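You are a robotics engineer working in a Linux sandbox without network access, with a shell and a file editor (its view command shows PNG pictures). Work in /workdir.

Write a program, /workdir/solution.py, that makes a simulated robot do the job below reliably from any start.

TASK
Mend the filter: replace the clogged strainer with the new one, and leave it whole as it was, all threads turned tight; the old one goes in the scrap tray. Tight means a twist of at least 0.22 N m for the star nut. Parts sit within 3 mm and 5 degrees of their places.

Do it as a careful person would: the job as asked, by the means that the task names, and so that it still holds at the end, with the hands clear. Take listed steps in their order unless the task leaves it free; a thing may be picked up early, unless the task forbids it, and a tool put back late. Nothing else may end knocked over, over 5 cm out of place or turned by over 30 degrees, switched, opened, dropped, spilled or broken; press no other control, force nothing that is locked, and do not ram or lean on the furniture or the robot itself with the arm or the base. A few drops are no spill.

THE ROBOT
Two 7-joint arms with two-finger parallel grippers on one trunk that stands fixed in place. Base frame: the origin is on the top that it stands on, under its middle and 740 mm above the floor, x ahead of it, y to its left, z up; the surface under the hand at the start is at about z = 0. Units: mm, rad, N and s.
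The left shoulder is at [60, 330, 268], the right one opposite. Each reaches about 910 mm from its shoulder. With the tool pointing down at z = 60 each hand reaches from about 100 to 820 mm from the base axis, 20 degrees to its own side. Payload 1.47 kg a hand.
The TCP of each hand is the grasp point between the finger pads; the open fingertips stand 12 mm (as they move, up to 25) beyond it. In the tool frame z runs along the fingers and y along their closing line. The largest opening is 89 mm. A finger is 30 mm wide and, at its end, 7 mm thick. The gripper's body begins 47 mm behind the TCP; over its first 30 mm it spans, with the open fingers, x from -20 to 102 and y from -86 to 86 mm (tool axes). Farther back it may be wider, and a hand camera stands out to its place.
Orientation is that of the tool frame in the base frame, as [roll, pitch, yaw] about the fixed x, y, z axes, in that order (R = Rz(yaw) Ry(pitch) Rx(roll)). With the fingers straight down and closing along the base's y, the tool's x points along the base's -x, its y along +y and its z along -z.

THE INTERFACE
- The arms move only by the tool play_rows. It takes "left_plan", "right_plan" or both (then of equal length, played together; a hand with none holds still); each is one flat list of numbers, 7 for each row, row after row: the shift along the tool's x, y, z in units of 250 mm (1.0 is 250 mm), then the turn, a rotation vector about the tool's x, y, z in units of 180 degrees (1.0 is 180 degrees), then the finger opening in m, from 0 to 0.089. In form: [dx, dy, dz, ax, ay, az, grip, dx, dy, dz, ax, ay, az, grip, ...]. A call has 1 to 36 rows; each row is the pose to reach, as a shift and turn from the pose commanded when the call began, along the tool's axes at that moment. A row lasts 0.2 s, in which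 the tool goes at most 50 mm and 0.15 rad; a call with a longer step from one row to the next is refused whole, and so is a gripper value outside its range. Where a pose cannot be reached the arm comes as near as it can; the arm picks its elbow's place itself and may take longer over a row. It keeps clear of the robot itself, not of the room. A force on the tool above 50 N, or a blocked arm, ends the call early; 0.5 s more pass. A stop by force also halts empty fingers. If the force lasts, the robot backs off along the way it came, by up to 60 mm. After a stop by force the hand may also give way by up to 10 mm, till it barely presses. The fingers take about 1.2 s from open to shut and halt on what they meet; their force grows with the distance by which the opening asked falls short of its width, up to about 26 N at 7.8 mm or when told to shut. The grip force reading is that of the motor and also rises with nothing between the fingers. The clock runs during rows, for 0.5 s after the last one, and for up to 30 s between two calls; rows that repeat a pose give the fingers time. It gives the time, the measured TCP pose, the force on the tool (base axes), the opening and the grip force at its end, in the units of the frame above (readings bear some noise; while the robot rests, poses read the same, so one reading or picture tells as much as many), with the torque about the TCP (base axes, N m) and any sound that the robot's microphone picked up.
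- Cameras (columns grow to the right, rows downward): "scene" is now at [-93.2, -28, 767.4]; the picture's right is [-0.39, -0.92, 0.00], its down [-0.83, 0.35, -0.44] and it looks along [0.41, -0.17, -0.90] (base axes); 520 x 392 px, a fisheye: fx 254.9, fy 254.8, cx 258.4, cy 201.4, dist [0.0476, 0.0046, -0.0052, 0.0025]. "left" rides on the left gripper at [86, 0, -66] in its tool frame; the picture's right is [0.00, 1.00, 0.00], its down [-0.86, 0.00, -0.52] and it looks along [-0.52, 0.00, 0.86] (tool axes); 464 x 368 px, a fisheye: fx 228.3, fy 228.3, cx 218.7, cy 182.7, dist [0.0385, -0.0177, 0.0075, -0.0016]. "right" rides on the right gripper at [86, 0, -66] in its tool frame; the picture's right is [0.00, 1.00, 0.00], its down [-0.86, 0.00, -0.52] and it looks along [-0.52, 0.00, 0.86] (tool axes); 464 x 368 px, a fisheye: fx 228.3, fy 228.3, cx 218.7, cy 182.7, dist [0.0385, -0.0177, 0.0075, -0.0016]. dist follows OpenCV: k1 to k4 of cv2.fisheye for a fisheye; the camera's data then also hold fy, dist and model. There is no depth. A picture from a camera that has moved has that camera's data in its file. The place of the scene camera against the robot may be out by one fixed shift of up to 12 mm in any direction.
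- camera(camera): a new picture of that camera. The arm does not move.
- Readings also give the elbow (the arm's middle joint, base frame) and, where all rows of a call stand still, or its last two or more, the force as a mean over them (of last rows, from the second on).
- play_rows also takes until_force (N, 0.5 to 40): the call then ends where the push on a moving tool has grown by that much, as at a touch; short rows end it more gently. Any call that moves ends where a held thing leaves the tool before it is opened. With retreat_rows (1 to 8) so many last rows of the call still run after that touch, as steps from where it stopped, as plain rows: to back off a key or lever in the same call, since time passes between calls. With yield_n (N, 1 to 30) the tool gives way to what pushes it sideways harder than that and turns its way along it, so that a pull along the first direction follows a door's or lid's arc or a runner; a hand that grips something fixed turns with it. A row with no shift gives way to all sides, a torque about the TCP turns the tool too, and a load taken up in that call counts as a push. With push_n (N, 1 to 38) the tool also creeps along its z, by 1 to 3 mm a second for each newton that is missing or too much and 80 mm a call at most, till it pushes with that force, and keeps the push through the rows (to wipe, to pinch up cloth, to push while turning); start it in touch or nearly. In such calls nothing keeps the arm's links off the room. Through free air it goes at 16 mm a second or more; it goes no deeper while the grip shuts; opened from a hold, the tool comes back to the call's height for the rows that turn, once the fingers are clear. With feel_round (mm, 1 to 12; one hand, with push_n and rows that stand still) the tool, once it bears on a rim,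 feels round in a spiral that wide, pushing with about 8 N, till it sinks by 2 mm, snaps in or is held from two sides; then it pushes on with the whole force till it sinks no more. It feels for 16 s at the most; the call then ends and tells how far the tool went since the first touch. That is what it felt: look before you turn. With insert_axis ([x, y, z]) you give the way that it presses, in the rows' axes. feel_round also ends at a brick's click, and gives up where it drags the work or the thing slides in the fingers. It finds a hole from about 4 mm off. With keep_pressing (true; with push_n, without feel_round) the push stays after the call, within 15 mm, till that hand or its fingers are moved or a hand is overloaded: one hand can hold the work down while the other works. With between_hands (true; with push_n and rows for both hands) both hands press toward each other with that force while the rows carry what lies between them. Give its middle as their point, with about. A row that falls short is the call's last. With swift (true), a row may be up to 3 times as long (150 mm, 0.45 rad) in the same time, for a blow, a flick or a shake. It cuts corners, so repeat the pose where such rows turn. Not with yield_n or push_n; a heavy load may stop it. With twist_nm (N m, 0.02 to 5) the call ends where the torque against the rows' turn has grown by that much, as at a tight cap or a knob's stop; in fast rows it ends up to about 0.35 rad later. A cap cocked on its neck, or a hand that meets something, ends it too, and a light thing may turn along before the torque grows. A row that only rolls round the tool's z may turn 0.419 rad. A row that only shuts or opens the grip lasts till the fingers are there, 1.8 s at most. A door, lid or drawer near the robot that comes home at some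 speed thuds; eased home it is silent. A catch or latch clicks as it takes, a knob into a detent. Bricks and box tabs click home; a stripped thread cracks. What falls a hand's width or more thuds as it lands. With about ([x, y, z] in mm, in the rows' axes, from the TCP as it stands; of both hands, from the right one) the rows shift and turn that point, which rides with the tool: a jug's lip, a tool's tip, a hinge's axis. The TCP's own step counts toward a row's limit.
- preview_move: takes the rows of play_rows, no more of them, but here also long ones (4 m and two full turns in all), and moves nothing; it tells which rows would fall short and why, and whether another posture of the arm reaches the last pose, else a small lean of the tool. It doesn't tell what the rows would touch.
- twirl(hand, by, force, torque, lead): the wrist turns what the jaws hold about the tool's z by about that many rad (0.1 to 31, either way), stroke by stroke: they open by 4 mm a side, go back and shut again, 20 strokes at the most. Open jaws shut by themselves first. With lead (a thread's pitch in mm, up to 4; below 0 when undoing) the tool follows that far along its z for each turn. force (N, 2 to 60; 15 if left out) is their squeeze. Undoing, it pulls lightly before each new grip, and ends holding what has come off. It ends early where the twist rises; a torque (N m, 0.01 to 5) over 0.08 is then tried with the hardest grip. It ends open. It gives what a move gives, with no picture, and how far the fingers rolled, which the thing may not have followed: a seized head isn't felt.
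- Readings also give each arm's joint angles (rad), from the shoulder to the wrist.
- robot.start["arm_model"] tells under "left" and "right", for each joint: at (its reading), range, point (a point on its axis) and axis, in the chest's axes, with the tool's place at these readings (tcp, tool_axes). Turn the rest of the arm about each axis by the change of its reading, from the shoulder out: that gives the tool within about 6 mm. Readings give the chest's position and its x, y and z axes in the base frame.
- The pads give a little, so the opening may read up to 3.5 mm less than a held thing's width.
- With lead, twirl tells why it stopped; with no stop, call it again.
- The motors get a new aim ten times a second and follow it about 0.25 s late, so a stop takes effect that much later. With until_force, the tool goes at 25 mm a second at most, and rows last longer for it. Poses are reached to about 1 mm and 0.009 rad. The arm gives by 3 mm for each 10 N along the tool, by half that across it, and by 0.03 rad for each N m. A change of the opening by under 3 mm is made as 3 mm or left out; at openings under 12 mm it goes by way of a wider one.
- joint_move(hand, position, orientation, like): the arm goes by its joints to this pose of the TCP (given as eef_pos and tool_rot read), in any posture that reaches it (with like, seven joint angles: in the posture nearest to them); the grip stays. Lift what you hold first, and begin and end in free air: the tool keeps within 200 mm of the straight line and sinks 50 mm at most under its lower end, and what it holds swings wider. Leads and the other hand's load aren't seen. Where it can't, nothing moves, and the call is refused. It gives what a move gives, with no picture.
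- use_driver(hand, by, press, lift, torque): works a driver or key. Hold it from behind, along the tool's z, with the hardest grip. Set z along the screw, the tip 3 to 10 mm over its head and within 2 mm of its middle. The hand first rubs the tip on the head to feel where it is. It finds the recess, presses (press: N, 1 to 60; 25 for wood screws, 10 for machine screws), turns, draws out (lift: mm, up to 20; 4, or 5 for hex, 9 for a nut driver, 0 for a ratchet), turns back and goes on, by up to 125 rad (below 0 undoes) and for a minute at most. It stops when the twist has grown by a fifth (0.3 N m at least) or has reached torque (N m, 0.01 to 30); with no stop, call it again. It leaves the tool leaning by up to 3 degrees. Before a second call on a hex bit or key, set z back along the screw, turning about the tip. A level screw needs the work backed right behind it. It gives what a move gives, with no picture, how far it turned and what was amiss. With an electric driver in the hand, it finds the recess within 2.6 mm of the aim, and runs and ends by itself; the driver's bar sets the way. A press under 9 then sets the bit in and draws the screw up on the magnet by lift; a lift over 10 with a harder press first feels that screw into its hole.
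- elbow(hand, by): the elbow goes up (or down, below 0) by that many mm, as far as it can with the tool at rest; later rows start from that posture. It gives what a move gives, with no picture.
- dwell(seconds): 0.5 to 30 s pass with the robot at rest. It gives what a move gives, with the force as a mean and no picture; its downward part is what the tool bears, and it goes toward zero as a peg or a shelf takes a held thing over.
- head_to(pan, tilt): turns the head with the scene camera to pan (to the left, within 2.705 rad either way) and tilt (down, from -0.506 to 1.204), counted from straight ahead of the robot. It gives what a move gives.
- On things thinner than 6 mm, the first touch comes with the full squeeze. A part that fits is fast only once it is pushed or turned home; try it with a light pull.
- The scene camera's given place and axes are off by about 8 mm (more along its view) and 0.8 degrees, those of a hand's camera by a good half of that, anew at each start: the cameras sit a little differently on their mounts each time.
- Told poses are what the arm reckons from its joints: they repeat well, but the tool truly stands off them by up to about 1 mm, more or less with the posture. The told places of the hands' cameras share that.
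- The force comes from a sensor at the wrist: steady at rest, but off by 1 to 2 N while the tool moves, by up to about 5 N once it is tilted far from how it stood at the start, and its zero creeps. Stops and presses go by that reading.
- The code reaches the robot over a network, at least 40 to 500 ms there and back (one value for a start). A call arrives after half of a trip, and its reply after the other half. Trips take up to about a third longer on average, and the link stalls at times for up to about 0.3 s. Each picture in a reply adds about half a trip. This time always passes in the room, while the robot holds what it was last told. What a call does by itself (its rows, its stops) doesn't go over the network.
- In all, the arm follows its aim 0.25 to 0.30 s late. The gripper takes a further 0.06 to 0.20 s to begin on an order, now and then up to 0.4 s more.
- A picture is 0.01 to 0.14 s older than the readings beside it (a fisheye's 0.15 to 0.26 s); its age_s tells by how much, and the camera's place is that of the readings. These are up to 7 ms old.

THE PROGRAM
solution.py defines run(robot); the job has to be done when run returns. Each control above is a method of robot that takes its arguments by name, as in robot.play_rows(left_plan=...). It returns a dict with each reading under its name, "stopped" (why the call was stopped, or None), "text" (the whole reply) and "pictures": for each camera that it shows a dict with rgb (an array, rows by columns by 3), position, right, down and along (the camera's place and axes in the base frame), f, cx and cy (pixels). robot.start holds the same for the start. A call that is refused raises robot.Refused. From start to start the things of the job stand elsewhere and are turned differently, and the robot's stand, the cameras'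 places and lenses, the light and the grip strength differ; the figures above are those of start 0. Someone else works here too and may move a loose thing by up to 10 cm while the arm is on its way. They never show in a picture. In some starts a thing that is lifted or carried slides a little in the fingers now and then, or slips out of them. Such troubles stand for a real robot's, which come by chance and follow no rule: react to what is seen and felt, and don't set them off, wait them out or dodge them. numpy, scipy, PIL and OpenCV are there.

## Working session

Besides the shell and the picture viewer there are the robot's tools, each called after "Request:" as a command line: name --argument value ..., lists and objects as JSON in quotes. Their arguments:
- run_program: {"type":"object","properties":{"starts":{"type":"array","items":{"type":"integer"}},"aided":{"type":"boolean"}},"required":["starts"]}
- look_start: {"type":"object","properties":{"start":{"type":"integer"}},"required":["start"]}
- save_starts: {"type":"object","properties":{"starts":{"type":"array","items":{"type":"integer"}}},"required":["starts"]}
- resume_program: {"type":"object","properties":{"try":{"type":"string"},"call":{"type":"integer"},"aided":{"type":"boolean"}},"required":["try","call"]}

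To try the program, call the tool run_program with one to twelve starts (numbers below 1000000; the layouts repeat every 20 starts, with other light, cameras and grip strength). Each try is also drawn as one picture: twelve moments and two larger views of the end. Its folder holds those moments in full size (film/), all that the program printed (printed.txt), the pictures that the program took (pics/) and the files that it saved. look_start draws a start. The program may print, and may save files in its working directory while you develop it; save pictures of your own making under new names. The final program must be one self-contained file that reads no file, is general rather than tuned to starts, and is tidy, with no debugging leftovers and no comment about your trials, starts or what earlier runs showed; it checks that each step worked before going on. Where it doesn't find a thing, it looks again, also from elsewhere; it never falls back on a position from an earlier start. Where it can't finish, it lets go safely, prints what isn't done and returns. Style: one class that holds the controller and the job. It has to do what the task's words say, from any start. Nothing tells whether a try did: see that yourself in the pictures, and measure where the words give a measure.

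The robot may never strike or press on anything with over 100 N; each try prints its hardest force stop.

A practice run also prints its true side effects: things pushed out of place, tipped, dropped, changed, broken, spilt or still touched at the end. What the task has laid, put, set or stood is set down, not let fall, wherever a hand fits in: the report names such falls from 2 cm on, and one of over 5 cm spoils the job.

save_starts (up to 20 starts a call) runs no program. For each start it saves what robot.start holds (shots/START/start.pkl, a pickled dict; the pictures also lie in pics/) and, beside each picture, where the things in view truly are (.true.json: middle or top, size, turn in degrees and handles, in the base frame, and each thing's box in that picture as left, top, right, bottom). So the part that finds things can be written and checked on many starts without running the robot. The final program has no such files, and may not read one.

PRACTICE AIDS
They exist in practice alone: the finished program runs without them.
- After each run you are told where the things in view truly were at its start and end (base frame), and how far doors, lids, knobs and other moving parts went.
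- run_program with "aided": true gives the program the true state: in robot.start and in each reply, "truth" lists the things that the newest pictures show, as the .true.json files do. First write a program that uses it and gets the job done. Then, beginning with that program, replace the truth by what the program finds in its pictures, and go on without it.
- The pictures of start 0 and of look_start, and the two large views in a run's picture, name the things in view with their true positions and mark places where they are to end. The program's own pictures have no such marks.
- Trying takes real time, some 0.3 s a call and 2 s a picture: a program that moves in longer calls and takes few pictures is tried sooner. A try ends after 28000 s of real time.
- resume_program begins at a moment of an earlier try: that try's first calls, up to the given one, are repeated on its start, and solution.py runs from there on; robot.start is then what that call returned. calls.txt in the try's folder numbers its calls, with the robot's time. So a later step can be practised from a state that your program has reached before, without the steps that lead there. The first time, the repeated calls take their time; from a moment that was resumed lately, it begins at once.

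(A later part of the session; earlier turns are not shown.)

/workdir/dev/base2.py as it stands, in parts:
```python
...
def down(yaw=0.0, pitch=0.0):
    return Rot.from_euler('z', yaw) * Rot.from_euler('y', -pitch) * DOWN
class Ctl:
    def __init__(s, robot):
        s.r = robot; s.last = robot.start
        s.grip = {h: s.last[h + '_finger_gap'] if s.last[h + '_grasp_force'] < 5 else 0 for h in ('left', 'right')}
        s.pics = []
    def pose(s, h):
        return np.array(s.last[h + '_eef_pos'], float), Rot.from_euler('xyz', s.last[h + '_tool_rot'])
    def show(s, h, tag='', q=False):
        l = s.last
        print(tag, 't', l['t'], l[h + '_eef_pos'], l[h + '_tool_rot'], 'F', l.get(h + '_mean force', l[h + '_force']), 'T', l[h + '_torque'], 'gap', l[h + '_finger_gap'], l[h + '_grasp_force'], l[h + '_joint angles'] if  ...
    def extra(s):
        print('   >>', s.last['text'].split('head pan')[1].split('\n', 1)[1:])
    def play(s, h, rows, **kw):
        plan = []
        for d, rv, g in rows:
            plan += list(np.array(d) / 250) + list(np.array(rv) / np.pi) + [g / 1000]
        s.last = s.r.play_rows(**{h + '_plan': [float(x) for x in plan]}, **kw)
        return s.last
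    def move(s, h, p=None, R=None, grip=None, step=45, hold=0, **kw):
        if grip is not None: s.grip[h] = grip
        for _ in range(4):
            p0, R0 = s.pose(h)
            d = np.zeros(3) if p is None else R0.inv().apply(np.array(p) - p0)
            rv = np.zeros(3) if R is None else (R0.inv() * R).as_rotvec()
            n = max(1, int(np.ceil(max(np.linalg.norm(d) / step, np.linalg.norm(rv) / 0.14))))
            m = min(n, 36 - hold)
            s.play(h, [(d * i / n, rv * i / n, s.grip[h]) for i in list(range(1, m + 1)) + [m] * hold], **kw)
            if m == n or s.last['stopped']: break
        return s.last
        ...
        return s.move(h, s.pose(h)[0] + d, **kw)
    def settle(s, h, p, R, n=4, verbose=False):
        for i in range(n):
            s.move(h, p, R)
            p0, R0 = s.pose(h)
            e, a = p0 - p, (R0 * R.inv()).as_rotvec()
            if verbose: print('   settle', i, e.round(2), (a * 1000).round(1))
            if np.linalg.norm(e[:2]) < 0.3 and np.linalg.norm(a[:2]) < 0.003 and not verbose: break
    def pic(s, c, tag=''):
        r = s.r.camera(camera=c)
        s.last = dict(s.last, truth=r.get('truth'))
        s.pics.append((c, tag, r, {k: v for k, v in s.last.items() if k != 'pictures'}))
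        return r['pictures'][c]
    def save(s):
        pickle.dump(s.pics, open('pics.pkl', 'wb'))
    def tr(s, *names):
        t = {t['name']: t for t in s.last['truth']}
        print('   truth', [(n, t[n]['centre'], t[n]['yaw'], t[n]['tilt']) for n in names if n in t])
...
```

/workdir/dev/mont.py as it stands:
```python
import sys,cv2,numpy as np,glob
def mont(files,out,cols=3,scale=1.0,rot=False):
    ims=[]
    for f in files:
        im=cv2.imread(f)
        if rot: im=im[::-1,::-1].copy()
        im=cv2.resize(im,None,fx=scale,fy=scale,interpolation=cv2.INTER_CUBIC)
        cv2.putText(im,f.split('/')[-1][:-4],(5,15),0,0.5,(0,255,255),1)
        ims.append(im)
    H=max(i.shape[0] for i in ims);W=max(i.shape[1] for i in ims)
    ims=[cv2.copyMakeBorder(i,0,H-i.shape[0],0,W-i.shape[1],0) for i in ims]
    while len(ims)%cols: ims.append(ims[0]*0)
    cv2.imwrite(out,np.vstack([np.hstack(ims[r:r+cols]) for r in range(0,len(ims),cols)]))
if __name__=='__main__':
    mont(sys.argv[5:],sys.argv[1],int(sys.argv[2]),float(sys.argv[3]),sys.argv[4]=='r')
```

Request:
resume_program --try "runs/006_start0" --call 128 --aided true

```text
start 0: the program ran to its end; ended at 471 s after 108 calls; force stops 0; side effects: none; picture: runs/008_start0/film.png
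truly, at the start (base frame, mm): strainer middle [101.0, 130.0, 36.0], turned -90.0 degrees; filter dome middle [240.0, 50.0, 85.0], turned -90.0 degrees; star nut middle [240.0, 50.0, 139.0], turned -90.0 degrees; clogged strainer middle [240.0, 50.0, 76.0], turned -90.0 degrees; scrap top [270.0, -310.0, 4.0], turned -90.0 degrees; leaflet middle [512.0, 32.0, 133.0], turned -89.0 degrees; scrap tray middle [270.0, -310.0, 18.0], turned -90.0 degrees
truly, at the end (base frame, mm): strainer middle [240.0, 50.0, 76.0], turned -90.0 degrees; filter dome middle [166.0, 126.0, 27.0], turned 97.0 degrees; star nut middle [330.0, 200.0, 9.0], turned 89.0 degrees; clogged strainer middle [300.0, -150.0, 36.0], turned -90.0 degrees; scrap top [270.0, -310.0, 4.0], turned -90.0 degrees; leaflet middle [512.0, 32.0, 133.0], turned -89.0 degrees; scrap tray middle [270.0, -310.0, 18.0], turned -90.0 degrees
he force on the tool changed by as much
dome off 0 t 433.9 [239.9, 49.7, 165.2] [3.14, -0.002, -3.141] F [-0.4, -0.1, 0.7] T [0.0, -0.09, -0.01] gap 0.0 21.5  stopped in row 3 (left hand): the force on the tool changed by as much
   truth [('filter dome', [166.0, 126.0, 27.0], 97.0, 90), ('strainer', [240.0, 50.0, 76.0], -90.0, 0)]
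   truth [('filter dome', [166.0, 126.0, 27.0], 97.0, 90)]
dome off 1 t 443.6 [240.4, 49.3, 165.5] [3.14, -0.002, 3.142] F [-0.7, 0.5, 1.3] T [0.03, -0.09, -0.01] gap 0.0 21.2  stopped in row 5 (left hand): the force on the tool changed by as much
dome off 1 t 444.8 [240.5, 49.1, 165.5] [3.14, -0.002, 3.142] F [-0.7, 0.1, 0.6] T [0.01, -0.12, -0.02] gap 0.0 20.9  stopped in row 3 (left hand): the force on the tool changed by as much
   truth [('filter dome', [166.0, 126.0, 27.0], 97.0, 90), ('strainer', [240.0, 50.0, 76.0], -90.0, 0)]
   truth [('filter dome', [166.0, 126.0, 27.0], 97.0, 90)]
dome off 2 t 452.0 [242.1, 49.0, 165.7] [3.14, -0.002, 3.142] F [-0.9, 1.0, 1.7] T [0.01, -0.08, -0.02] gap 0.0 20.8  stopped in row 5 (left hand): the force on the tool changed by as much
dome off 2 t 453.4 [242.1, 48.9, 165.7] [3.14, -0.002, 3.142] F [-0.6, 0.8, 1.3] T [-0.03, -0.06, -0.01] gap 0.0 21.5  stopped in row 4 (left hand): the force on the tool changed by as much
   truth [('filter dome', [166.0, 126.0, 27.0], 97.0, 90), ('strainer', [240.0, 50.0, 76.0], -90.0, 0)]
   truth [('filter dome', [166.0, 126.0, 27.0], 97.0, 90)]
dome off 3 t 462.2 [243.5, 48.7, 165.4] [3.138, -0.002, 3.142] F [-0.9, 1.0, 1.6] T [-0.01, -0.08, -0.01] gap 0.0 21.4  stopped in row 5 (left hand): the force on the tool changed by as much
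dome off 3 t 463.6 [243.6, 48.5, 165.4] [3.14, -0.002, 3.142] F [-0.2, 0.4, 1.2] T [0.0, -0.01, -0.01] gap 0.0 21.3  stopped in row 4 (left hand): the force on the tool changed by as much
   truth [('filter dome', [166.0, 126.0, 27.0], 97.0, 90), ('strainer', [240.0, 50.0, 76.0], -90.0, 0)]
   truth [('filter dome', [166.0, 126.0, 27.0], 97.0, 90)]
dome off 0 t 469.8 [240.5, 49.3, 165.6] [-3.14, 0.0, -3.141] F [-0.6, 0.8, 1.3] T [0.01, -0.04, -0.01] gap 0.0 20.8  stopped in row 5 (left hand): the force on the tool changed by as much
dome off 0 t 471.1 [240.5, 49.4, 165.6] [-3.14, 0.002, -3.141] F [-0.2, 0.2, 0.7] T [0.04, -0.01, -0.01] gap 0.0 21.4  stopped in row 4 (left hand): the force on the tool changed by as much
   truth [('filter dome', [166.0, 126.0, 27.0], 97.0, 90), ('strainer', [240.0, 50.0, 76.0], -90.0, 0)]
```

```bash
cd /workdir; cut -c1-300 $(ls -d runs/* | tail -1)/printed.txt | head -60
```

```text
L (204, 370) 0 left hand would fall short: row 2, 3 (row 2: the arm would meet the robot's body; short by 84.0 mm and 0.0 rad; no clear posture reaches the last pose from here; it does with the tool turned by [-0.192, 0.192, 0.0] rad about the base axes)
L (204, 370) 1.57 left hand would fall short: row 3 (row 3: the arm would meet the robot's body; short by 37.0 mm and 0.0 rad; no clear posture reaches the last pose from here; it does with the tool turned by [-0.262, 0.0, 0.0] rad about the base axes)
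L (204, 370) 2.5 left hand would fall short: row 3 (row 3: joint 2, 4 at its end (1 is at the shoulder); short by 11.0 mm and 0.0 rad; another posture of the arm reaches the last pose)
L (204, 370) 3.1 left hand would fall short: row 3 (row 3: joint 2, 4 at its end (1 is at the shoulder); short by 11.0 mm and 0.0 rad; another posture of the arm reaches the last pose)
L (151, 225) 0 left hand would fall short: row 3 (row 3: joint 2, 4 at its end (1 is at the shoulder); short by 27.0 mm and 0.0 rad; another posture of the arm reaches the last pose)
L (151, 225) 1.57 left hand would fall short: row 3 (row 3: joint 2, 4 at its end (1 is at the shoulder); short by 27.0 mm and 0.0 rad; another posture of the arm reaches the last pose)
L (151, 225) 2.5 left hand would fall short: row 3 (row 3: joint 2, 4 at its end (1 is at the shoulder); short by 27.0 mm and 0.0 rad; another posture of the arm reaches the last pose)
L (151, 225) 3.1 left hand would fall short: row 3 (row 3: joint 2, 4 at its end (1 is at the shoulder); short by 27.0 mm and 0.0 rad; another posture of the arm reaches the last pose)
L (228, 285) 0 left hand would fall short: row 3 (row 3: the arm would meet the robot's body; short by 10.0 mm and 0.0 rad; no clear posture reaches the last pose from here; it does with the tool turned by [-0.192, 0.192, 0.0] rad about the base axes)
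L (228, 285) 1.57 every row is in reach
L (228, 285) 2.5 every row is in reach
L (228, 285) 3.1 every row is in reach
L (254, 355) 0 every row is in reach
L (254, 355) 1.57 every row is in reach
L (254, 355) 2.5 every row is in reach
L (254, 355) 3.1 every row is in reach
 t 357.2 [331.4, 450.4, 380.2] [3.141, 0.0, -2.447] F [-0.1, 0.2, 0.2] T [-0.01, -0.04, -0.01] gap 70.0 0.0 [0.595, -0.801, -0.59, 2.107, -0.417, 1.73, -2.356] 
R (204, 370) 0 right hand would fall short: row 1, 2 (row 1: the arm would meet the other arm; short by 94.0 mm and 0.0 rad; no clear posture reaches the last pose from here; it does with the tool turned by [0.367, 0.367, 0.0] rad about the base axes)
R (204, 370) -1.57 right hand would fall short: row 1, 2 (row 1: the arm would meet the other arm; short by 44.0 mm and 0.087 rad; no clear posture reaches the last pose from here; it does with the tool turned by [0.367, 0.367, 0.0] rad about the base axes)
R (204, 370) 1.3 right hand would fall short: row 1, 2 (row 1: the arm would meet the other arm; short by 59.0 mm and 0.105 rad; no clear posture reaches the last pose from here; it does with the tool turned by [-0.14, 0.209, 0.07] rad about the base axes)
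R (151, 225) 0 every row is in reach
R (151, 225) -1.57 every row is in reach
R (151, 225) 1.3 every row is in reach
R (228, 285) 0 right hand would fall short: row 2 (row 2: the arm would meet the other arm; short by 44.0 mm and 0.0 rad; no clear posture reaches the last pose from here; it does with the tool turned by [0.0, 0.262, 0.0] rad about the base axes)
R (228, 285) -1.57 every row is in reach
R (228, 285) 1.3 every row is in reach
R (254, 355) 0 every row is in reach
R (254, 355) -1.57 every row is in reach
R (254, 355) 1.3 every row is in reach
   settle 0 [-1.  -1.9  0.4] [-3.6  0.  -7.6]
   settle 1 [ 0.  -0.1  0.4] [-3.6 -0.   3.6]
   settle 2 [-0.4 -0.1 -1. ] [-3.6 -0.   2.6]
   settle 3 [0.3 0.5 0.3] [ 3.6 -3.   3.6]
 t 368.7 [101.5, 130.5, 72.4] [3.135, -0.003, 3.136] F [0.3, 0.6, 0.1] T [-0.04, 0.03, -0.01] gap 70.0 0.0 [1.255, -0.747, 0.173, 3.138, 0.173, 0.757, -1.894] 
 t 370.3 [101.5, 130.5, 72.5] [3.136, -0.003, 3.137] F [0.15, 0.2, 0.31] T [-0.02, 0.02, 0.0] gap 38.0 25.9  
   settle 0 [0.7 0.8 0.6] [ 3.6 -3.   3.6]
   settle 1 [-0.7 -0.5  0.1] [-3.6 -2.   1.6]
   settle 2 [ 0.8  0.1 -0.1] [-1.6  7.  -6.6]
   settle 3 [-0.2  0.6 -0.5] [ 3.6 -5.   3.6]
str off 0 t 380.1 [239.6, 50.0, 139.7] [3.137, 0.005, -3.14] F [-0.6, 0.0, -0.2] T [0.01, -0.1, 0.0] gap 38.0 25.8  
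str off 0 t 385.2 [239.7, 49.5, 112.3] [3.137, 0.005, -3.14] F [-0.3, 0.4, 0.7] T [0.02, -0.01, -0.01] gap 38.0 25.4  stopped in row 22 (left hand): the force on the tool changed by as muc
   truth [('strainer', [239.0, 50.0, 76.0], -89.0, 0)]
str off 3 t 394.1 [242.7, 50.0, 140.2] [-3.138, 0.002, 3.135] F [-0.5, 0.0, 0.0] T [0.01, -0.09, -0.01] gap 38.0 25.4  
str off 3 t 399.1 [242.1, 50.2, 112.5] [-3.138, 0.002, 3.135] F [-0.9, 0.1, 0.1] T [0.04, -0.1, -0.01] gap 38.0 25.8  stopped in row 22 (left hand): the force on the tool changed by as muc
   truth [('strainer', [241.0, 50.0, 76.0], -90.0, 1)]
str off 5 t 407.9 [245.0, 49.9, 139.9] [3.134, -0.004, 3.136] F [-0.5, 0.1, -0.2] T [0.0, -0.09, 0.0] gap 38.0 26.0  
str off 5 t 412.9 [244.8, 49.5, 113.1] [3.133, -0.007, 3.136] F [-0.8, 0.1, 0.3] T [0.04, -0.06, 0.0] gap 38.0 26.5  stopped in row 22 (left hand): the force on the tool changed by as muc
   truth [('strainer', [243.0, 50.0, 77.0], -89.0, 4)]
   truth [('strainer', [240.0, 50.0, 76.0], -90.0, 0)]
   truth [('strainer', [240.0, 50.0, 76.0], -90.0, 0)]
 t 424.2 [230.9, 219.4, 82.0] [3.138, 0.004, -3.142] F [-0.21, -0.07, -0.08] T [0.04, -0.04, -0.01] gap 0.0 21.3  
   truth [('filter dome', [166.0, 126.0, 27.0], 97.0, 90)]
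dome off 0 t 432.7 [239.8, 50.0, 165.2] [3.14, -0.002, -3.141] F [-0.4, -0.1, 0.9] T [0.04, -0.07, -0.01] gap 0.0 21.7  stopped in row 5 (left hand): the force on the tool changed by as much
dome off 0 t 433.9 [239.9, 49.7, 165.2] [3.14, -0.002, -3.141] F [-0.4, -0.1, 0.7] T [0.0, -0.09, -0.01] gap 0.0 21.5  stopped in row 3 (left hand): the force on the tool changed by as much
   truth [('filter dome', [166.0, 126.0, 27.0], 97.0, 90), ('strainer', [240.0, 50.0, 76.0], -90.0, 0)]
   truth [('filter dome', [166.0, 126.0, 27.0], 97.0, 90)]
dome off 1 t 443.6 [240.4, 49.3, 165.5] [3.14, -0.002, 3.142] F [-0.7, 0.5, 1.3] T [0.03, -0.09, -0.01] gap 0.0 21.2  stopped in row 5 (left hand): the force on the tool changed by as much
dome off 1 t 444.8 [240.5, 49.1, 165.5] [3.14, -0.002, 3.142] F [-0.7, 0.1, 0.6] T [0.01, -0.12, -0.02] gap 0.0 20.9  stopped in row 3 (left hand): the force on the tool changed by as much
   truth [('filter dome', [166.0, 126.0, 27.0], 97.0, 90), ('strainer', [240.0, 50.0, 76.0], -90.0, 0)]
   truth [('filter dome', [166.0, 126.0, 27.0], 97.0, 90)]
```

```bash
cd /workdir; python3 - <<'EOF'
import pickle
P=pickle.load(open('runs/008_start0/pics.pkl','rb'))
for c,tag,r,l in P:
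    print(l['t'],l['left_eef_pos'],[(t['centre'],t['tilt']) for t in r['truth'] if t['name']=='filter dome'])
EOF
python3 dev/mont.py my/m1.png 4 1 r $(ls runs/008_start0/pics/*_left.png | tail -13 | head -8)
```

```text
363.2 [101.6, 130.5, 198.8] [([231.0, 220.0, 45.0], 0)]
367.7 [101.3, 130.5, 110.3] [([231.0, 220.0, 45.0], 0)]
370.3 [101.5, 130.5, 72.5] [([231.0, 220.0, 45.0], 0)]
371.9 [100.0, 129.3, 229.6] [([231.0, 220.0, 45.0], 0)]
385.2 [239.7, 49.5, 112.3] [([231.0, 220.0, 45.0], 0)]
414.3 [244.9, 49.5, 113.0] [([231.0, 220.0, 45.0], 0)]
420.7 [230.9, 220.1, 130.5] [([190.0, 263.0, 45.0], 0)]
424.2 [230.9, 219.4, 82.0] [([166.0, 126.0, 27.0], 90)]
433.9 [239.9, 49.7, 165.2] [([166.0, 126.0, 27.0], 90)]
444.8 [240.5, 49.1, 165.5] [([166.0, 126.0, 27.0], 90)]
453.4 [242.1, 48.9, 165.7] [([166.0, 126.0, 27.0], 90)]
463.6 [243.6, 48.5, 165.4] [([166.0, 126.0, 27.0], 90)]
471.1 [240.5, 49.4, 165.6] [([166.0, 126.0, 27.0], 90)]
```

View /workdir/my/m1.png

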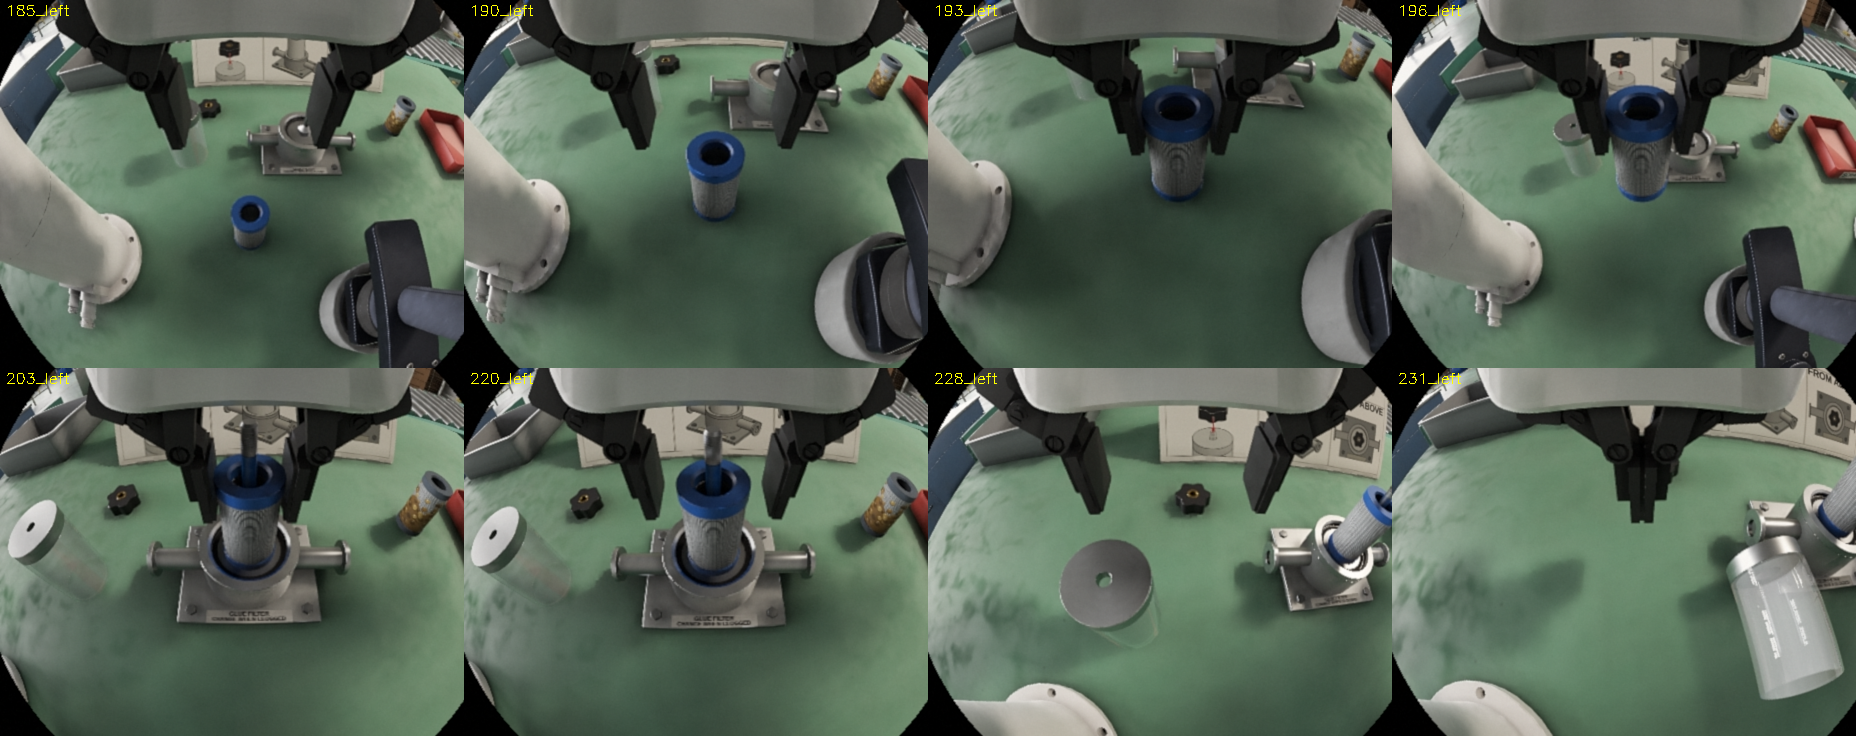

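```bash
cd /workdir; grep -n " 295\.\| 297\." runs/006_start0/calls.txt; python3 - <<'EOF'
s=open('dev/base2.py').read()
s=s.replace("        s.pics = []\n","        s.pics = []\n        s.aim = {h: s.pose(h) for h in ('left', 'right')}\n")
a=s.index("    def move("); b=s.index("    def settle(")
s=s[:a]+'''    def move(s, h, p=None, R=None, grip=None, step=45, rstep=0.14, hold=0, **kw):
        if grip is not None: s.grip[h] = grip
        p = s.aim[h][0] if p is None else np.array(p, float)
        R = s.aim[h][1] if R is None else R
        for _ in range(4):
            p0, R0 = s.aim[h]
            d = R0.inv().apply(p - p0); rv = (R0.inv() * R).as_rotvec()
            n = max(1, int(np.ceil(max(np.linalg.norm(d) / step, np.linalg.norm(rv) / rstep))))
            m = min(n, 36 - hold)
            s.play(h, [(d * i / n, rv * i / n, s.grip[h]) for i in list(range(1, m + 1)) + [m] * hold], **kw)
            f = m / n
            if s.last['stopped']:
                pm, Rm = s.pose(h)
                f = (pm - p0) @ (p - p0) / (d @ d) if d @ d > 1 else (R0.inv() * Rm).as_rotvec() @ rv / max(rv @ rv, 1e-9)
            s.aim[h] = (p0 + (p - p0) * f, R0 * Rot.from_rotvec(rv * f))
            if m == n or s.last['stopped']: break
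        return s.last
    def shift(s, h, d, **kw):
        return s.move(h, s.aim[h][0] + d, **kw)
    def roll(s, h, a, **kw):
        return s.move(h, None, Rot.from_euler('z', a) * s.aim[h][1], **kw)
'''+s[b:]
open('dev/base2.py','w').write(s)
EOF
cat > dev/e6.py <<'EOF'
def run(robot):
    c = Ctl(robot)
    h = 'left'
    c.aim[h] = (np.array([240, 50, 240.]), down(0))
    for off in ((1, 0), (2, 0), (3, 0), (0, 1.5), (0, 3), (0, 0)):
        c.move(h, [240 + off[0], 50 + off[1], 180], hold=2); c.show(h, 'above'); c.tr('filter dome')
        c.shift(h, [0, 0, -30], step=15, until_force=4)
        c.shift(h, [0, 0, -35], step=1.5, until_force=6); c.show(h, 'dome off %s' % (off,)); c.tr('filter dome')
        c.move(h, hold=2); c.show(h)
        if off != (0, 0): c.shift(h, [0, 0, 60], step=30)
    c.move(h, grip=80, hold=1); c.pic(h); c.tr('filter dome')
    c.move(h, [240, 50, 200]); c.move(h, [330, 200, 200]); c.move(h, [330, 200, 60], grip=60); c.pic(h); c.tr('star nut')
    n = [t for t in c.last['truth'] if t['name'] == 'star nut'][0]['centre']
    c.move(h, [n[0], n[1], 60], down(0.52)); c.move(h, [n[0], n[1], 28]); c.move(h, grip=0, hold=1); c.show(h, 'nut flats'); c.pic(h); c.tr('star nut')
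    c.move(h, [n[0], n[1], 200], down(0))
    for off in ((1, 0), (2, 0), (3, 0), (0, 2), (0, 0)):
        c.move(h, [240 + off[0], 50 + off[1], 180], hold=2); c.show(h, 'above'); c.tr('star nut')
        c.shift(h, [0, 0, -25], step=1, until_force=4); c.show(h, 'nut off %s' % (off,)); c.tr('star nut')
        c.move(h, hold=2); c.show(h)
        if off != (0, 0): c.shift(h, [0, 0, 15])
    c.pic(h)
    c.save()
EOF
cat dev/base2.py dev/e6.py > solution.py
```

```text
80:80 295.5 s play_rows
81:81 295.6 s camera
82:82 297.4 s play_rows
```

Request:
resume_program --try "runs/006_start0" --call 81 --aided true

```text
start 0: the program ran to its end; ended at 395 s after 60 calls; force stops 0; side effects: wj filter nut is still touched; picture: runs/009_start0/film.png
truly, at the start (base frame, mm): strainer middle [101.0, 130.0, 36.0], turned -90.0 degrees; filter dome middle [240.0, 50.0, 85.0], turned -90.0 degrees; star nut middle [240.0, 50.0, 139.0], turned -90.0 degrees; clogged strainer middle [240.0, 50.0, 76.0], turned -90.0 degrees; scrap top [270.0, -310.0, 4.0], turned -90.0 degrees; leaflet middle [512.0, 32.0, 133.0], turned -89.0 degrees; scrap tray middle [270.0, -310.0, 18.0], turned -90.0 degrees
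truly, at the end (base frame, mm): strainer middle [101.0, 130.0, 36.0], turned -90.0 degrees; filter dome middle [240.0, 51.0, 85.0], turned -90.0 degrees; star nut middle [240.0, 50.0, 147.0], turned 60.0 degrees; clogged strainer middle [240.0, 50.0, 76.0], turned -90.0 degrees; scrap top [270.0, -310.0, 4.0], turned -90.0 degrees; leaflet middle [512.0, 32.0, 133.0], turned -89.0 degrees; scrap tray middle [270.0, -310.0, 18.0], turned -90.0 degrees
61.0], 60.0, 1)]
nut off (1, 0) t 367.9 [240.0, 49.7, 165.6] [3.141, 0.0, -3.14] F [-0.6, -0.4, 0.4] T [0.07, -0.06, -0.01] gap 40.0 25.9  stopped in row 18 (left hand): the force on the tool changed by as muc
   truth [('star nut', [240.0, 50.0, 147.0], 60.0, 0)]
 t 369.2 [240.0, 49.7, 165.6] [3.141, 0.0, -3.14] F [-0.44, -0.43, 0.37] T [0.08, -0.08, -0.01] gap 40.0 25.5  
above t 371.4 [241.9, 50.1, 180.1] [-3.14, 0.0, -3.14] F [-0.46, 0.0, -0.17] T [-0.01, -0.11, 0.0] gap 40.0 25.3  
   truth [('star nut', [242.0, 50.0, 158.0], 60.0, 0)]
nut off (2, 0) t 374.3 [241.7, 50.1, 172.0] [-3.14, -0.002, -3.14] F [-0.3, 0.3, 0.7] T [0.01, -0.05, 0.0] gap 40.0 26.1  stopped in row 12 (left hand): the force on the tool changed by as muc
   truth [('star nut', [242.0, 50.0, 150.0], 60.0, 0)]
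 t 375.5 [241.8, 50.1, 172.0] [-3.14, -0.002, -3.14] F [-0.35, 0.19, 0.56] T [0.02, -0.04, 0.0] gap 40.0 26.0  
above t 377.6 [241.9, 50.0, 179.7] [-3.14, 0.0, -3.14] F [-0.32, 0.1, -0.15] T [-0.03, -0.08, 0.0] gap 40.0 26.6  
   truth [('star nut', [243.0, 50.0, 158.0], 60.0, 0)]
nut off (3, 0) t 380.5 [242.5, 50.1, 171.8] [-3.14, -0.002, -3.14] F [-0.3, 0.2, 0.6] T [0.0, -0.05, 0.0] gap 40.0 26.2  stopped in row 11 (left hand): the force on the tool changed by as muc
   truth [('star nut', [243.0, 50.0, 150.0], 60.0, 0)]
 t 381.7 [242.6, 50.0, 171.8] [-3.14, -0.002, -3.14] F [-0.18, 0.24, 0.49] T [0.01, -0.03, 0.0] gap 40.0 25.6  
above t 383.8 [239.6, 52.5, 180.3] [-3.14, 0.0, -3.14] F [-0.2, 0.09, -0.06] T [0.04, -0.06, 0.0] gap 40.0 26.1  
   truth [('star nut', [240.0, 52.0, 159.0], 60.0, 0)]
nut off (0, 2) t 387.0 [239.8, 51.2, 170.8] [-3.135, 0.0, -3.14] F [-0.9, -1.9, 1.1] T [-0.02, -0.01, -0.01] gap 40.0 26.1  stopped in row 13 (left hand): the force on the tool changed by as muc
   truth [('star nut', [241.0, 51.0, 149.0], 60.0, 1)]
 t 388.2 [239.9, 51.3, 171.0] [-3.135, 0.0, -3.14] F [-1.02, -2.4, 1.12] T [-0.02, -0.02, -0.01] gap 40.0 26.0  
above t 390.3 [239.6, 50.4, 179.9] [-3.136, 0.0, -3.14] F [-0.41, -0.03, 0.07] T [0.02, -0.05, 0.0] gap 40.0 25.6  
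   truth [('star nut', [240.0, 50.0, 158.0], 60.0, 0)]
nut off (0, 0) t 393.6 [239.3, 50.1, 168.5] [-3.136, 0.0, -3.14] F [-0.3, -0.1, 0.1] T [0.05, -0.06, -0.01] gap 40.0 25.3  stopped in row 13 (left hand): the force on the tool changed by as muc
   truth [('star nut', [240.0, 50.0, 147.0], 60.0, 0)]
 t 394.8 [239.3, 50.1, 168.5] [-3.136, 0.0, -3.14] F [-0.32, 0.06, 0.13] T [0.03, -0.06, -0.01] gap 40.0 25.7
```

```bash
cd /workdir; cut -c1-170 $(ls -d runs/* | tail -1)/printed.txt | head -34
```

```text
above t 297.1 [240.3, 50.3, 179.5] [-3.142, 0.0, -3.138] F [0.09, -0.28, -1.76] T [0.01, -0.04, 0.01] gap 56.0 25.1  
   truth [('filter dome', [241.0, 50.0, 143.0], -90.0, 0)]
dome off (1, 0) t 304.1 [240.6, 49.5, 121.9] [-3.142, 0.0, -3.138] F [-0.6, 0.2, 0.6] T [0.05, -0.07, 0.0] gap 56.0 25.8  stopped in row 23 (left hand): the force on the 
   truth [('filter dome', [241.0, 50.0, 85.0], -90.0, 0)]
 t 305.4 [240.9, 50.3, 122.0] [-3.142, 0.0, -3.138] F [-1.22, -0.7, 0.21] T [0.03, -0.02, 0.01] gap 56.0 25.6  
above t 307.7 [241.2, 50.1, 179.6] [-3.142, 0.0, -3.138] F [-0.35, 0.07, -1.61] T [-0.03, -0.04, -0.01] gap 56.0 25.4  
   truth [('filter dome', [242.0, 50.0, 143.0], -90.0, 0)]
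dome off (2, 0) t 312.1 [241.3, 49.9, 139.6] [-3.142, 0.0, -3.138] F [-0.4, -0.1, -1.5] T [0.04, -0.07, 0.0] gap 56.0 25.5  stopped in row 10 (left hand): the force on th
   truth [('filter dome', [241.0, 50.0, 103.0], -90.0, 0)]
 t 313.4 [241.2, 50.0, 139.1] [-3.142, 0.0, -3.138] F [-0.39, -0.28, -1.09] T [0.05, -0.06, 0.0] gap 56.0 26.0  
above t 315.7 [242.7, 50.6, 179.6] [-3.142, 0.0, -3.138] F [-0.2, -0.14, -1.62] T [0.02, -0.05, 0.0] gap 56.0 26.0  
   truth [('filter dome', [243.0, 51.0, 143.0], -90.0, 0)]
dome off (3, 0) t 320.0 [242.7, 49.8, 140.9] [-3.142, 0.0, -3.138] F [-0.2, -0.3, -1.6] T [0.05, -0.04, 0.0] gap 56.0 25.3  stopped in row 9 (left hand): the force on the
   truth [('filter dome', [243.0, 50.0, 104.0], -90.0, 0)]
 t 321.2 [242.3, 50.1, 140.3] [-3.142, 0.0, -3.138] F [-0.42, 0.04, -1.01] T [0.0, -0.04, 0.0] gap 56.0 26.5  
above t 323.5 [239.4, 52.0, 179.8] [-3.142, 0.0, -3.138] F [-0.01, -0.26, -1.69] T [0.03, -0.02, -0.01] gap 56.0 25.5  
   truth [('filter dome', [240.0, 52.0, 143.0], -90.0, 0)]
dome off (0, 1.5) t 330.3 [239.9, 50.8, 121.8] [-3.142, 0.0, -3.138] F [-0.6, -0.9, 0.7] T [0.03, -0.09, 0.01] gap 56.0 26.1  stopped in row 22 (left hand): the force on 
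   truth [('filter dome', [240.0, 51.0, 85.0], -90.0, 0)]
 t 331.6 [239.9, 50.8, 121.8] [-3.142, 0.0, -3.138] F [-0.49, -0.33, 0.59] T [0.01, -0.05, 0.0] gap 56.0 25.6  
above t 334.0 [239.8, 53.2, 180.1] [-3.142, 0.0, -3.138] F [-0.42, -0.03, -1.67] T [0.06, -0.1, 0.0] gap 56.0 26.3  
   truth [('filter dome', [240.0, 53.0, 143.0], -90.0, 0)]
dome off (0, 3) t 338.6 [240.0, 52.2, 140.0] [-3.142, 0.0, -3.138] F [-1.0, -2.0, -0.3] T [0.0, -0.07, 0.0] gap 56.0 25.9  stopped in row 11 (left hand): the force on the
   truth [('filter dome', [240.0, 52.0, 103.0], -90.0, 0)]
 t 339.9 [239.8, 52.7, 140.5] [-3.14, 0.002, -3.138] F [-0.17, -2.21, 0.08] T [-0.01, -0.11, 0.0] gap 56.0 25.9  
above t 342.4 [239.3, 50.6, 179.6] [-3.142, 0.0, -3.138] F [-0.26, -0.12, -1.6] T [-0.01, -0.11, 0.0] gap 56.0 25.6  
   truth [('filter dome', [239.0, 51.0, 143.0], -90.0, 0)]
dome off (0, 0) t 349.3 [240.3, 49.2, 121.9] [-3.142, 0.002, -3.138] F [-0.4, 0.3, 0.3] T [-0.01, -0.08, 0.0] gap 56.0 25.3  stopped in row 22 (left hand): the force on t
   truth [('filter dome', [240.0, 49.0, 85.0], -90.0, 0)]
 t 350.6 [239.8, 50.5, 121.7] [-3.14, 0.002, -3.138] F [-0.2, -0.07, -0.23] T [-0.02, -0.05, -0.01] gap 56.0 25.4  
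   truth [('filter dome', [240.0, 51.0, 85.0], -90.0, 0)]
   truth [('star nut', [330.0, 200.0, 9.0], 89.0, 0)]
nut flats t 360.4 [329.4, 200.6, 27.9] [-3.141, 0.0, -2.62] F [-0.76, 0.13, 0.41] T [0.03, -0.1, 0.0] gap 40.0 26.0  
   truth [('star nut', [330.0, 201.0, 9.0], 89.0, 1)]
```

```bash
cd /workdir; tail -1 runs/009_start0/calls.txt; cat > dev/e7.py <<'EOF'
def run(robot):
    c = Ctl(robot)
    h = 'left'
    c.aim[h] = (np.array([240, 50, 168.5]), down(0))
    c.shift(h, [0, 0, -1], hold=2); c.show(h, 'press')
    def spin(a, n, lead=0, **kw):
        c.play(h, [([0, 0, lead * i / n], [0, 0, -a * i / n], c.grip[h]) for i in list(range(1, n + 1)) + [n, n]], **kw)
    def big(a, n, **kw):
        spin(a, n, **kw)
    try:
        big(4.0, 10); c.show(h, 'ccw', q=True); c.extra()
    except robot.Refused as e:
        print(e); return
    for k in range(9):
        try:
            big(-4.0, 10, lead=0.8, twist_nm=0.15)
        except robot.Refused as e:
            print(e); big(-4.0, 10, twist_nm=0.15); c.play(h, [([0, 0, 0.8], [0, 0, 0], 0)])
        c.show(h, 'cw %d' % k, q=True); c.tr('star nut')
        if c.last['stopped']: print(c.last['stopped']); break
        c.play(h, [([0, 0, 0], [0, 0, 0], 52)] + [([0, 0, 0], [0, 0, -0.4 * i], 52) for i in range(1, 11)] + [([0, 0, 0], [0, 0, -4], 52)] + [([0, 0, 0], [0, 0, -4], 0)] * 2)
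        c.show(h, ' back', q=True)
    c.pic(h); c.tr('star nut')
    for k in range(14):
        spin(-0.3, 3, twist_nm=0.1); c.show(h, 'fine %d' % k)
        if c.last['stopped']: print(c.last['stopped']); break
    c.tr('star nut')
    c.save()
EOF
cat dev/base2.py dev/e7.py > solution.py
```

```text
141 394.9 s camera
```

Request:
resume_program --try "runs/009_start0" --call 141 --aided true

```text
start 0: the program ran to its end; ended at 484 s after 27 calls; force stops 0; side effects: wj filter nut is still touched; picture: runs/010_start0/film.png
truly, at the start (base frame, mm): strainer middle [101.0, 130.0, 36.0], turned -90.0 degrees; filter dome middle [240.0, 50.0, 85.0], turned -90.0 degrees; star nut middle [240.0, 50.0, 139.0], turned -90.0 degrees; clogged strainer middle [240.0, 50.0, 76.0], turned -90.0 degrees; scrap top [270.0, -310.0, 4.0], turned -90.0 degrees; leaflet middle [512.0, 32.0, 133.0], turned -89.0 degrees; scrap tray middle [270.0, -310.0, 18.0], turned -90.0 degrees
truly, at the end (base frame, mm): strainer middle [101.0, 130.0, 36.0], turned -90.0 degrees; filter dome middle [240.0, 51.0, 85.0], turned -90.0 degrees; star nut middle [240.0, 50.0, 139.0], turned 61.0 degrees; clogged strainer middle [240.0, 50.0, 76.0], turned -90.0 degrees; scrap top [270.0, -310.0, 4.0], turned -90.0 degrees; leaflet middle [512.0, 32.0, 133.0], turned -89.0 degrees; scrap tray middle [270.0, -310.0, 18.0], turned -90.0 degrees
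, -1.29, 0.6] T [0.1, -0.05, 0.02] gap 39.5 25.7 [0.991, -0.384, 0.009, 2.618, 0.002, 0.906, -2.15] 
   truth [('star nut', [240.0, 50.0, 142.0], 126.0, 0)]
 back t 448.9 [239.9, 49.8, 162.6] [3.14, 0.002, 0.859] F [0.76, -0.71, 0.28] T [-0.02, -0.03, 0.01] gap 38.8 25.7 [0.293, -0.49, 0.682, 2.604, 0.374, 0.962, 1.555] 
cw 6 t 451.9 [240.5, 49.9, 161.8] [-3.139, 0.003, 3.14] F [2.44, -1.35, 0.37] T [-0.02, -0.1, -0.01] gap 38.8 25.9 [0.988, -0.382, 0.014, 2.62, 0.002, 0.901, -2.147] 
   truth [('star nut', [240.0, 50.0, 141.0], -104.0, 0)]
 back t 456.7 [240.3, 50.0, 161.8] [-3.142, -0.001, 0.862] F [1.47, -0.68, 0.11] T [0.0, -0.02, -0.03] gap 39.5 26.0 [0.291, -0.489, 0.686, 2.606, 0.372, 0.96, 1.56] 
cw 7 t 460.5 [239.9, 50.0, 161.1] [3.141, -0.002, 3.14] F [-0.22, 0.35, 0.58] T [-0.07, -0.06, -0.05] gap 39.5 26.1 [0.99, -0.379, 0.01, 2.618, 0.005, 0.902, -2.149] 
   truth [('star nut', [240.0, 50.0, 140.0], 27.0, 0)]
 back t 465.5 [239.7, 49.8, 161.3] [3.138, 0.002, 0.861] F [-0.11, 0.14, 0.48] T [-0.04, -0.06, -0.01] gap 39.5 24.8 [0.297, -0.489, 0.684, 2.609, 0.374, 0.955, 1.559] 
cw 8 t 469.4 [240.3, 49.8, 160.4] [3.136, -0.002, 3.138] F [2.4, -1.16, 0.25] T [0.03, 0.01, 0.01] gap 39.5 25.1 [0.986, -0.374, 0.012, 2.615, 0.003, 0.904, -2.149] 
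   truth [('star nut', [240.0, 50.0, 139.0], 157.0, 0)]
 back t 473.8 [239.9, 49.8, 160.3] [-3.14, -0.004, 0.86] F [1.13, -0.66, 0.17] T [0.03, -0.05, 0.01] gap 38.8 25.6 [0.291, -0.483, 0.689, 2.606, 0.367, 0.956, 1.564] 
   truth [('star nut', [240.0, 50.0, 139.0], 157.0, 0)]
fine 0 t 475.6 [240.0, 49.8, 160.3] [-3.138, 0.0, 0.56] F [0.38, -0.03, 0.58] T [-0.02, 0.02, 0.0] gap 38.8 25.9  
fine 1 t 477.2 [239.9, 49.8, 160.2] [-3.138, -0.002, 0.258] F [2.3, -1.34, 0.45] T [0.03, -0.03, 0.02] gap 38.8 25.9  
fine 2 t 478.9 [239.9, 49.8, 160.2] [-3.138, -0.004, -0.037] F [0.17, 0.19, 0.59] T [-0.06, -0.08, -0.05] gap 38.8 26.1  
fine 3 t 481.3 [239.9, 49.9, 160.1] [-3.138, -0.004, -0.346] F [2.98, -0.97, 0.06] T [-0.02, -0.09, 0.0] gap 38.8 25.9  
fine 4 t 482.9 [240.0, 49.8, 160.0] [-3.138, 0.002, -0.641] F [-0.13, 0.12, 0.4] T [0.05, -0.19, -0.03] gap 38.8 25.7  
fine 5 t 484.1 [239.9, 49.9, 160.0] [-3.14, -0.002, -0.81] F [-0.7, -0.5, 0.2] T [0.26, -0.49, -0.04] gap 38.8 26.0  stopped in row 3 (left hand): the torque grew by the amount asked; the
stopped in row 3 (left hand): the torque grew by the amount asked; the commanded pose is now the measured one
   truth [('star nut', [240.0, 50.0, 139.0], 61.0, 0)]
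```

```bash
cd /workdir; cut -c1-230 $(ls -d runs/* | tail -1)/printed.txt | head -34
```

```text
press t 396.2 [239.4, 50.0, 168.5] [-3.136, 0.0, -3.14] F [-1.01, 1.02, 2.5] T [0.06, -0.06, 0.0] gap 40.0 25.7  
ccw t 399.2 [239.7, 49.7, 167.7] [-3.141, 0.003, 0.853] F [-0.11, -0.83, 0.35] T [-0.01, -0.11, -0.36] gap 38.8 26.3 [0.267, -0.51, 0.702, 2.594, 0.391, 0.986, 1.534] 
   >> []
cw 0 t 402.6 [240.2, 49.9, 166.9] [-3.142, 0.005, 3.141] F [2.63, -1.55, -0.9] T [0.28, 0.03, -0.02] gap 38.8 25.6 [0.976, -0.391, 0.024, 2.611, 0.007, 0.918, -2.147] 
   truth [('star nut', [240.0, 50.0, 146.0], -167.0, 0)]
 back t 407.8 [240.1, 50.1, 167.3] [-3.142, 0.0, 0.862] F [0.01, -0.3, 0.29] T [-0.01, -0.1, -0.01] gap 39.5 26.0 [0.272, -0.506, 0.698, 2.594, 0.382, 0.984, 1.548] 
cw 1 t 410.9 [239.7, 49.9, 166.4] [-3.14, 0.0, 3.141] F [0.45, 0.02, 1.03] T [0.02, -0.07, -0.05] gap 39.5 26.1 [0.981, -0.391, 0.017, 2.611, 0.009, 0.92, -2.149] 
   truth [('star nut', [240.0, 50.0, 145.0], -36.0, 0)]
 back t 415.6 [240.1, 50.1, 165.8] [3.138, 0.002, 0.86] F [0.33, -0.35, 0.35] T [-0.02, -0.05, -0.01] gap 39.5 25.7 [0.279, -0.504, 0.691, 2.601, 0.384, 0.974, 1.545] 
cw 2 t 419.0 [239.9, 49.7, 165.1] [3.14, -0.004, 3.14] F [-0.19, -0.35, 0.19] T [0.08, -0.06, -0.04] gap 39.5 25.8 [0.984, -0.384, 0.014, 2.609, 0.009, 0.918, -2.15] 
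   truth [('star nut', [240.0, 50.0, 144.0], 94.0, 0)]
 back t 423.7 [240.4, 50.2, 165.3] [-3.14, -0.002, 0.861] F [0.89, 0.45, 0.31] T [0.04, -0.13, -0.03] gap 38.5 26.0 [0.284, -0.496, 0.688, 2.597, 0.372, 0.976, 1.555] 
cw 3 t 427.2 [239.6, 49.9, 164.7] [-3.142, -0.004, -3.141] F [-0.49, 0.08, 0.47] T [0.03, -0.08, -0.01] gap 38.5 26.0 [0.991, -0.386, 0.007, 2.613, 0.007, 0.916, -2.149] 
   truth [('star nut', [240.0, 50.0, 143.0], -135.0, 0)]
 back t 431.9 [239.9, 50.0, 165.0] [3.138, -0.002, 0.862] F [0.86, -0.44, 1.12] T [0.0, -0.15, -0.02] gap 39.5 24.8 [0.288, -0.499, 0.688, 2.602, 0.375, 0.97, 1.557] 
cw 4 t 435.4 [240.0, 49.8, 164.4] [3.14, -0.003, 3.138] F [-0.39, 0.99, 3.15] T [-0.01, -0.1, 0.02] gap 39.5 25.1 [0.99, -0.382, 0.009, 2.611, 0.007, 0.916, -2.152] 
   truth [('star nut', [240.0, 50.0, 143.0], -4.0, 0)]
 back t 440.5 [240.0, 49.6, 164.2] [-3.14, 0.0, 0.859] F [0.02, -0.05, 0.42] T [0.01, 0.0, -0.02] gap 39.5 25.6 [0.291, -0.49, 0.684, 2.599, 0.37, 0.969, 1.557] 
cw 5 t 444.4 [240.2, 49.9, 163.0] [-3.141, 0.002, 3.136] F [2.34, -1.29, 0.6] T [0.1, -0.05, 0.02] gap 39.5 25.7 [0.991, -0.384, 0.009, 2.618, 0.002, 0.906, -2.15] 
   truth [('star nut', [240.0, 50.0, 142.0], 126.0, 0)]
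 back t 448.9 [239.9, 49.8, 162.6] [3.14, 0.002, 0.859] F [0.76, -0.71, 0.28] T [-0.02, -0.03, 0.01] gap 38.8 25.7 [0.293, -0.49, 0.682, 2.604, 0.374, 0.962, 1.555] 
cw 6 t 451.9 [240.5, 49.9, 161.8] [-3.139, 0.003, 3.14] F [2.44, -1.35, 0.37] T [-0.02, -0.1, -0.01] gap 38.8 25.9 [0.988, -0.382, 0.014, 2.62, 0.002, 0.901, -2.147] 
   truth [('star nut', [240.0, 50.0, 141.0], -104.0, 0)]
 back t 456.7 [240.3, 50.0, 161.8] [-3.142, -0.001, 0.862] F [1.47, -0.68, 0.11] T [0.0, -0.02, -0.03] gap 39.5 26.0 [0.291, -0.489, 0.686, 2.606, 0.372, 0.96, 1.56] 
cw 7 t 460.5 [239.9, 50.0, 161.1] [3.141, -0.002, 3.14] F [-0.22, 0.35, 0.58] T [-0.07, -0.06, -0.05] gap 39.5 26.1 [0.99, -0.379, 0.01, 2.618, 0.005, 0.902, -2.149] 
   truth [('star nut', [240.0, 50.0, 140.0], 27.0, 0)]
 back t 465.5 [239.7, 49.8, 161.3] [3.138, 0.002, 0.861] F [-0.11, 0.14, 0.48] T [-0.04, -0.06, -0.01] gap 39.5 24.8 [0.297, -0.489, 0.684, 2.609, 0.374, 0.955, 1.559] 
cw 8 t 469.4 [240.3, 49.8, 160.4] [3.136, -0.002, 3.138] F [2.4, -1.16, 0.25] T [0.03, 0.01, 0.01] gap 39.5 25.1 [0.986, -0.374, 0.012, 2.615, 0.003, 0.904, -2.149] 
   truth [('star nut', [240.0, 50.0, 139.0], 157.0, 0)]
 back t 473.8 [239.9, 49.8, 160.3] [-3.14, -0.004, 0.86] F [1.13, -0.66, 0.17] T [0.03, -0.05, 0.01] gap 38.8 25.6 [0.291, -0.483, 0.689, 2.606, 0.367, 0.956, 1.564] 
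   truth [('star nut', [240.0, 50.0, 139.0], 157.0, 0)]
fine 0 t 475.6 [240.0, 49.8, 160.3] [-3.138, 0.0, 0.56] F [0.38, -0.03, 0.58] T [-0.02, 0.02, 0.0] gap 38.8 25.9  
fine 1 t 477.2 [239.9, 49.8, 160.2] [-3.138, -0.002, 0.258] F [2.3, -1.34, 0.45] T [0.03, -0.03, 0.02] gap 38.8 25.9  
fine 2 t 478.9 [239.9, 49.8, 160.2] [-3.138, -0.004, -0.037] F [0.17, 0.19, 0.59] T [-0.06, -0.08, -0.05] gap 38.8 26.1  
```

```bash
cd /workdir; tail -1 runs/010_start0/calls.txt; cat > dev/e8.py <<'EOF'
def run(robot):
    c = Ctl(robot)
    h = 'left'
    def spin(a, n, lead=0, hold=3, **kw):
        c.play(h, [([0, 0, lead * i / n], [0, 0, -a * i / n], c.grip[h]) for i in list(range(1, n + 1)) + [n] * hold], **kw)
    for k in range(10):
        spin(-0.02, 1); c.show(h, 'fine %d' % k); c.tr('star nut'); c.extra()
    for k in range(4):
        spin(-0.15, 3); c.show(h, 'more %d' % k); c.tr('star nut'); c.extra()
    c.last = robot.dwell(seconds=1); c.show(h, 'dwell'); c.extra()
    c.play(h, [([0, 0, 0], [0, 0, 0], 52)] * 3); c.show(h, 'open')
    c.play(h, [([0, 0, 0], [0, 0, 0], 0)] * 3); c.show(h, 'shut')
    for k in range(10):
        spin(0.02, 1); c.show(h, 'undo %d' % k); c.tr('star nut')
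    spin(1.0, 3); c.show(h, 'undo')
    c.last = robot.twirl(hand=h, by=3, force=30, lead=1.25, torque=0.3); c.show(h, 'twirl', q=True); c.extra(); c.tr('star nut')
EOF
cat dev/base2.py dev/e8.py > solution.py
```

```text
168 484.1 s play_rows
```

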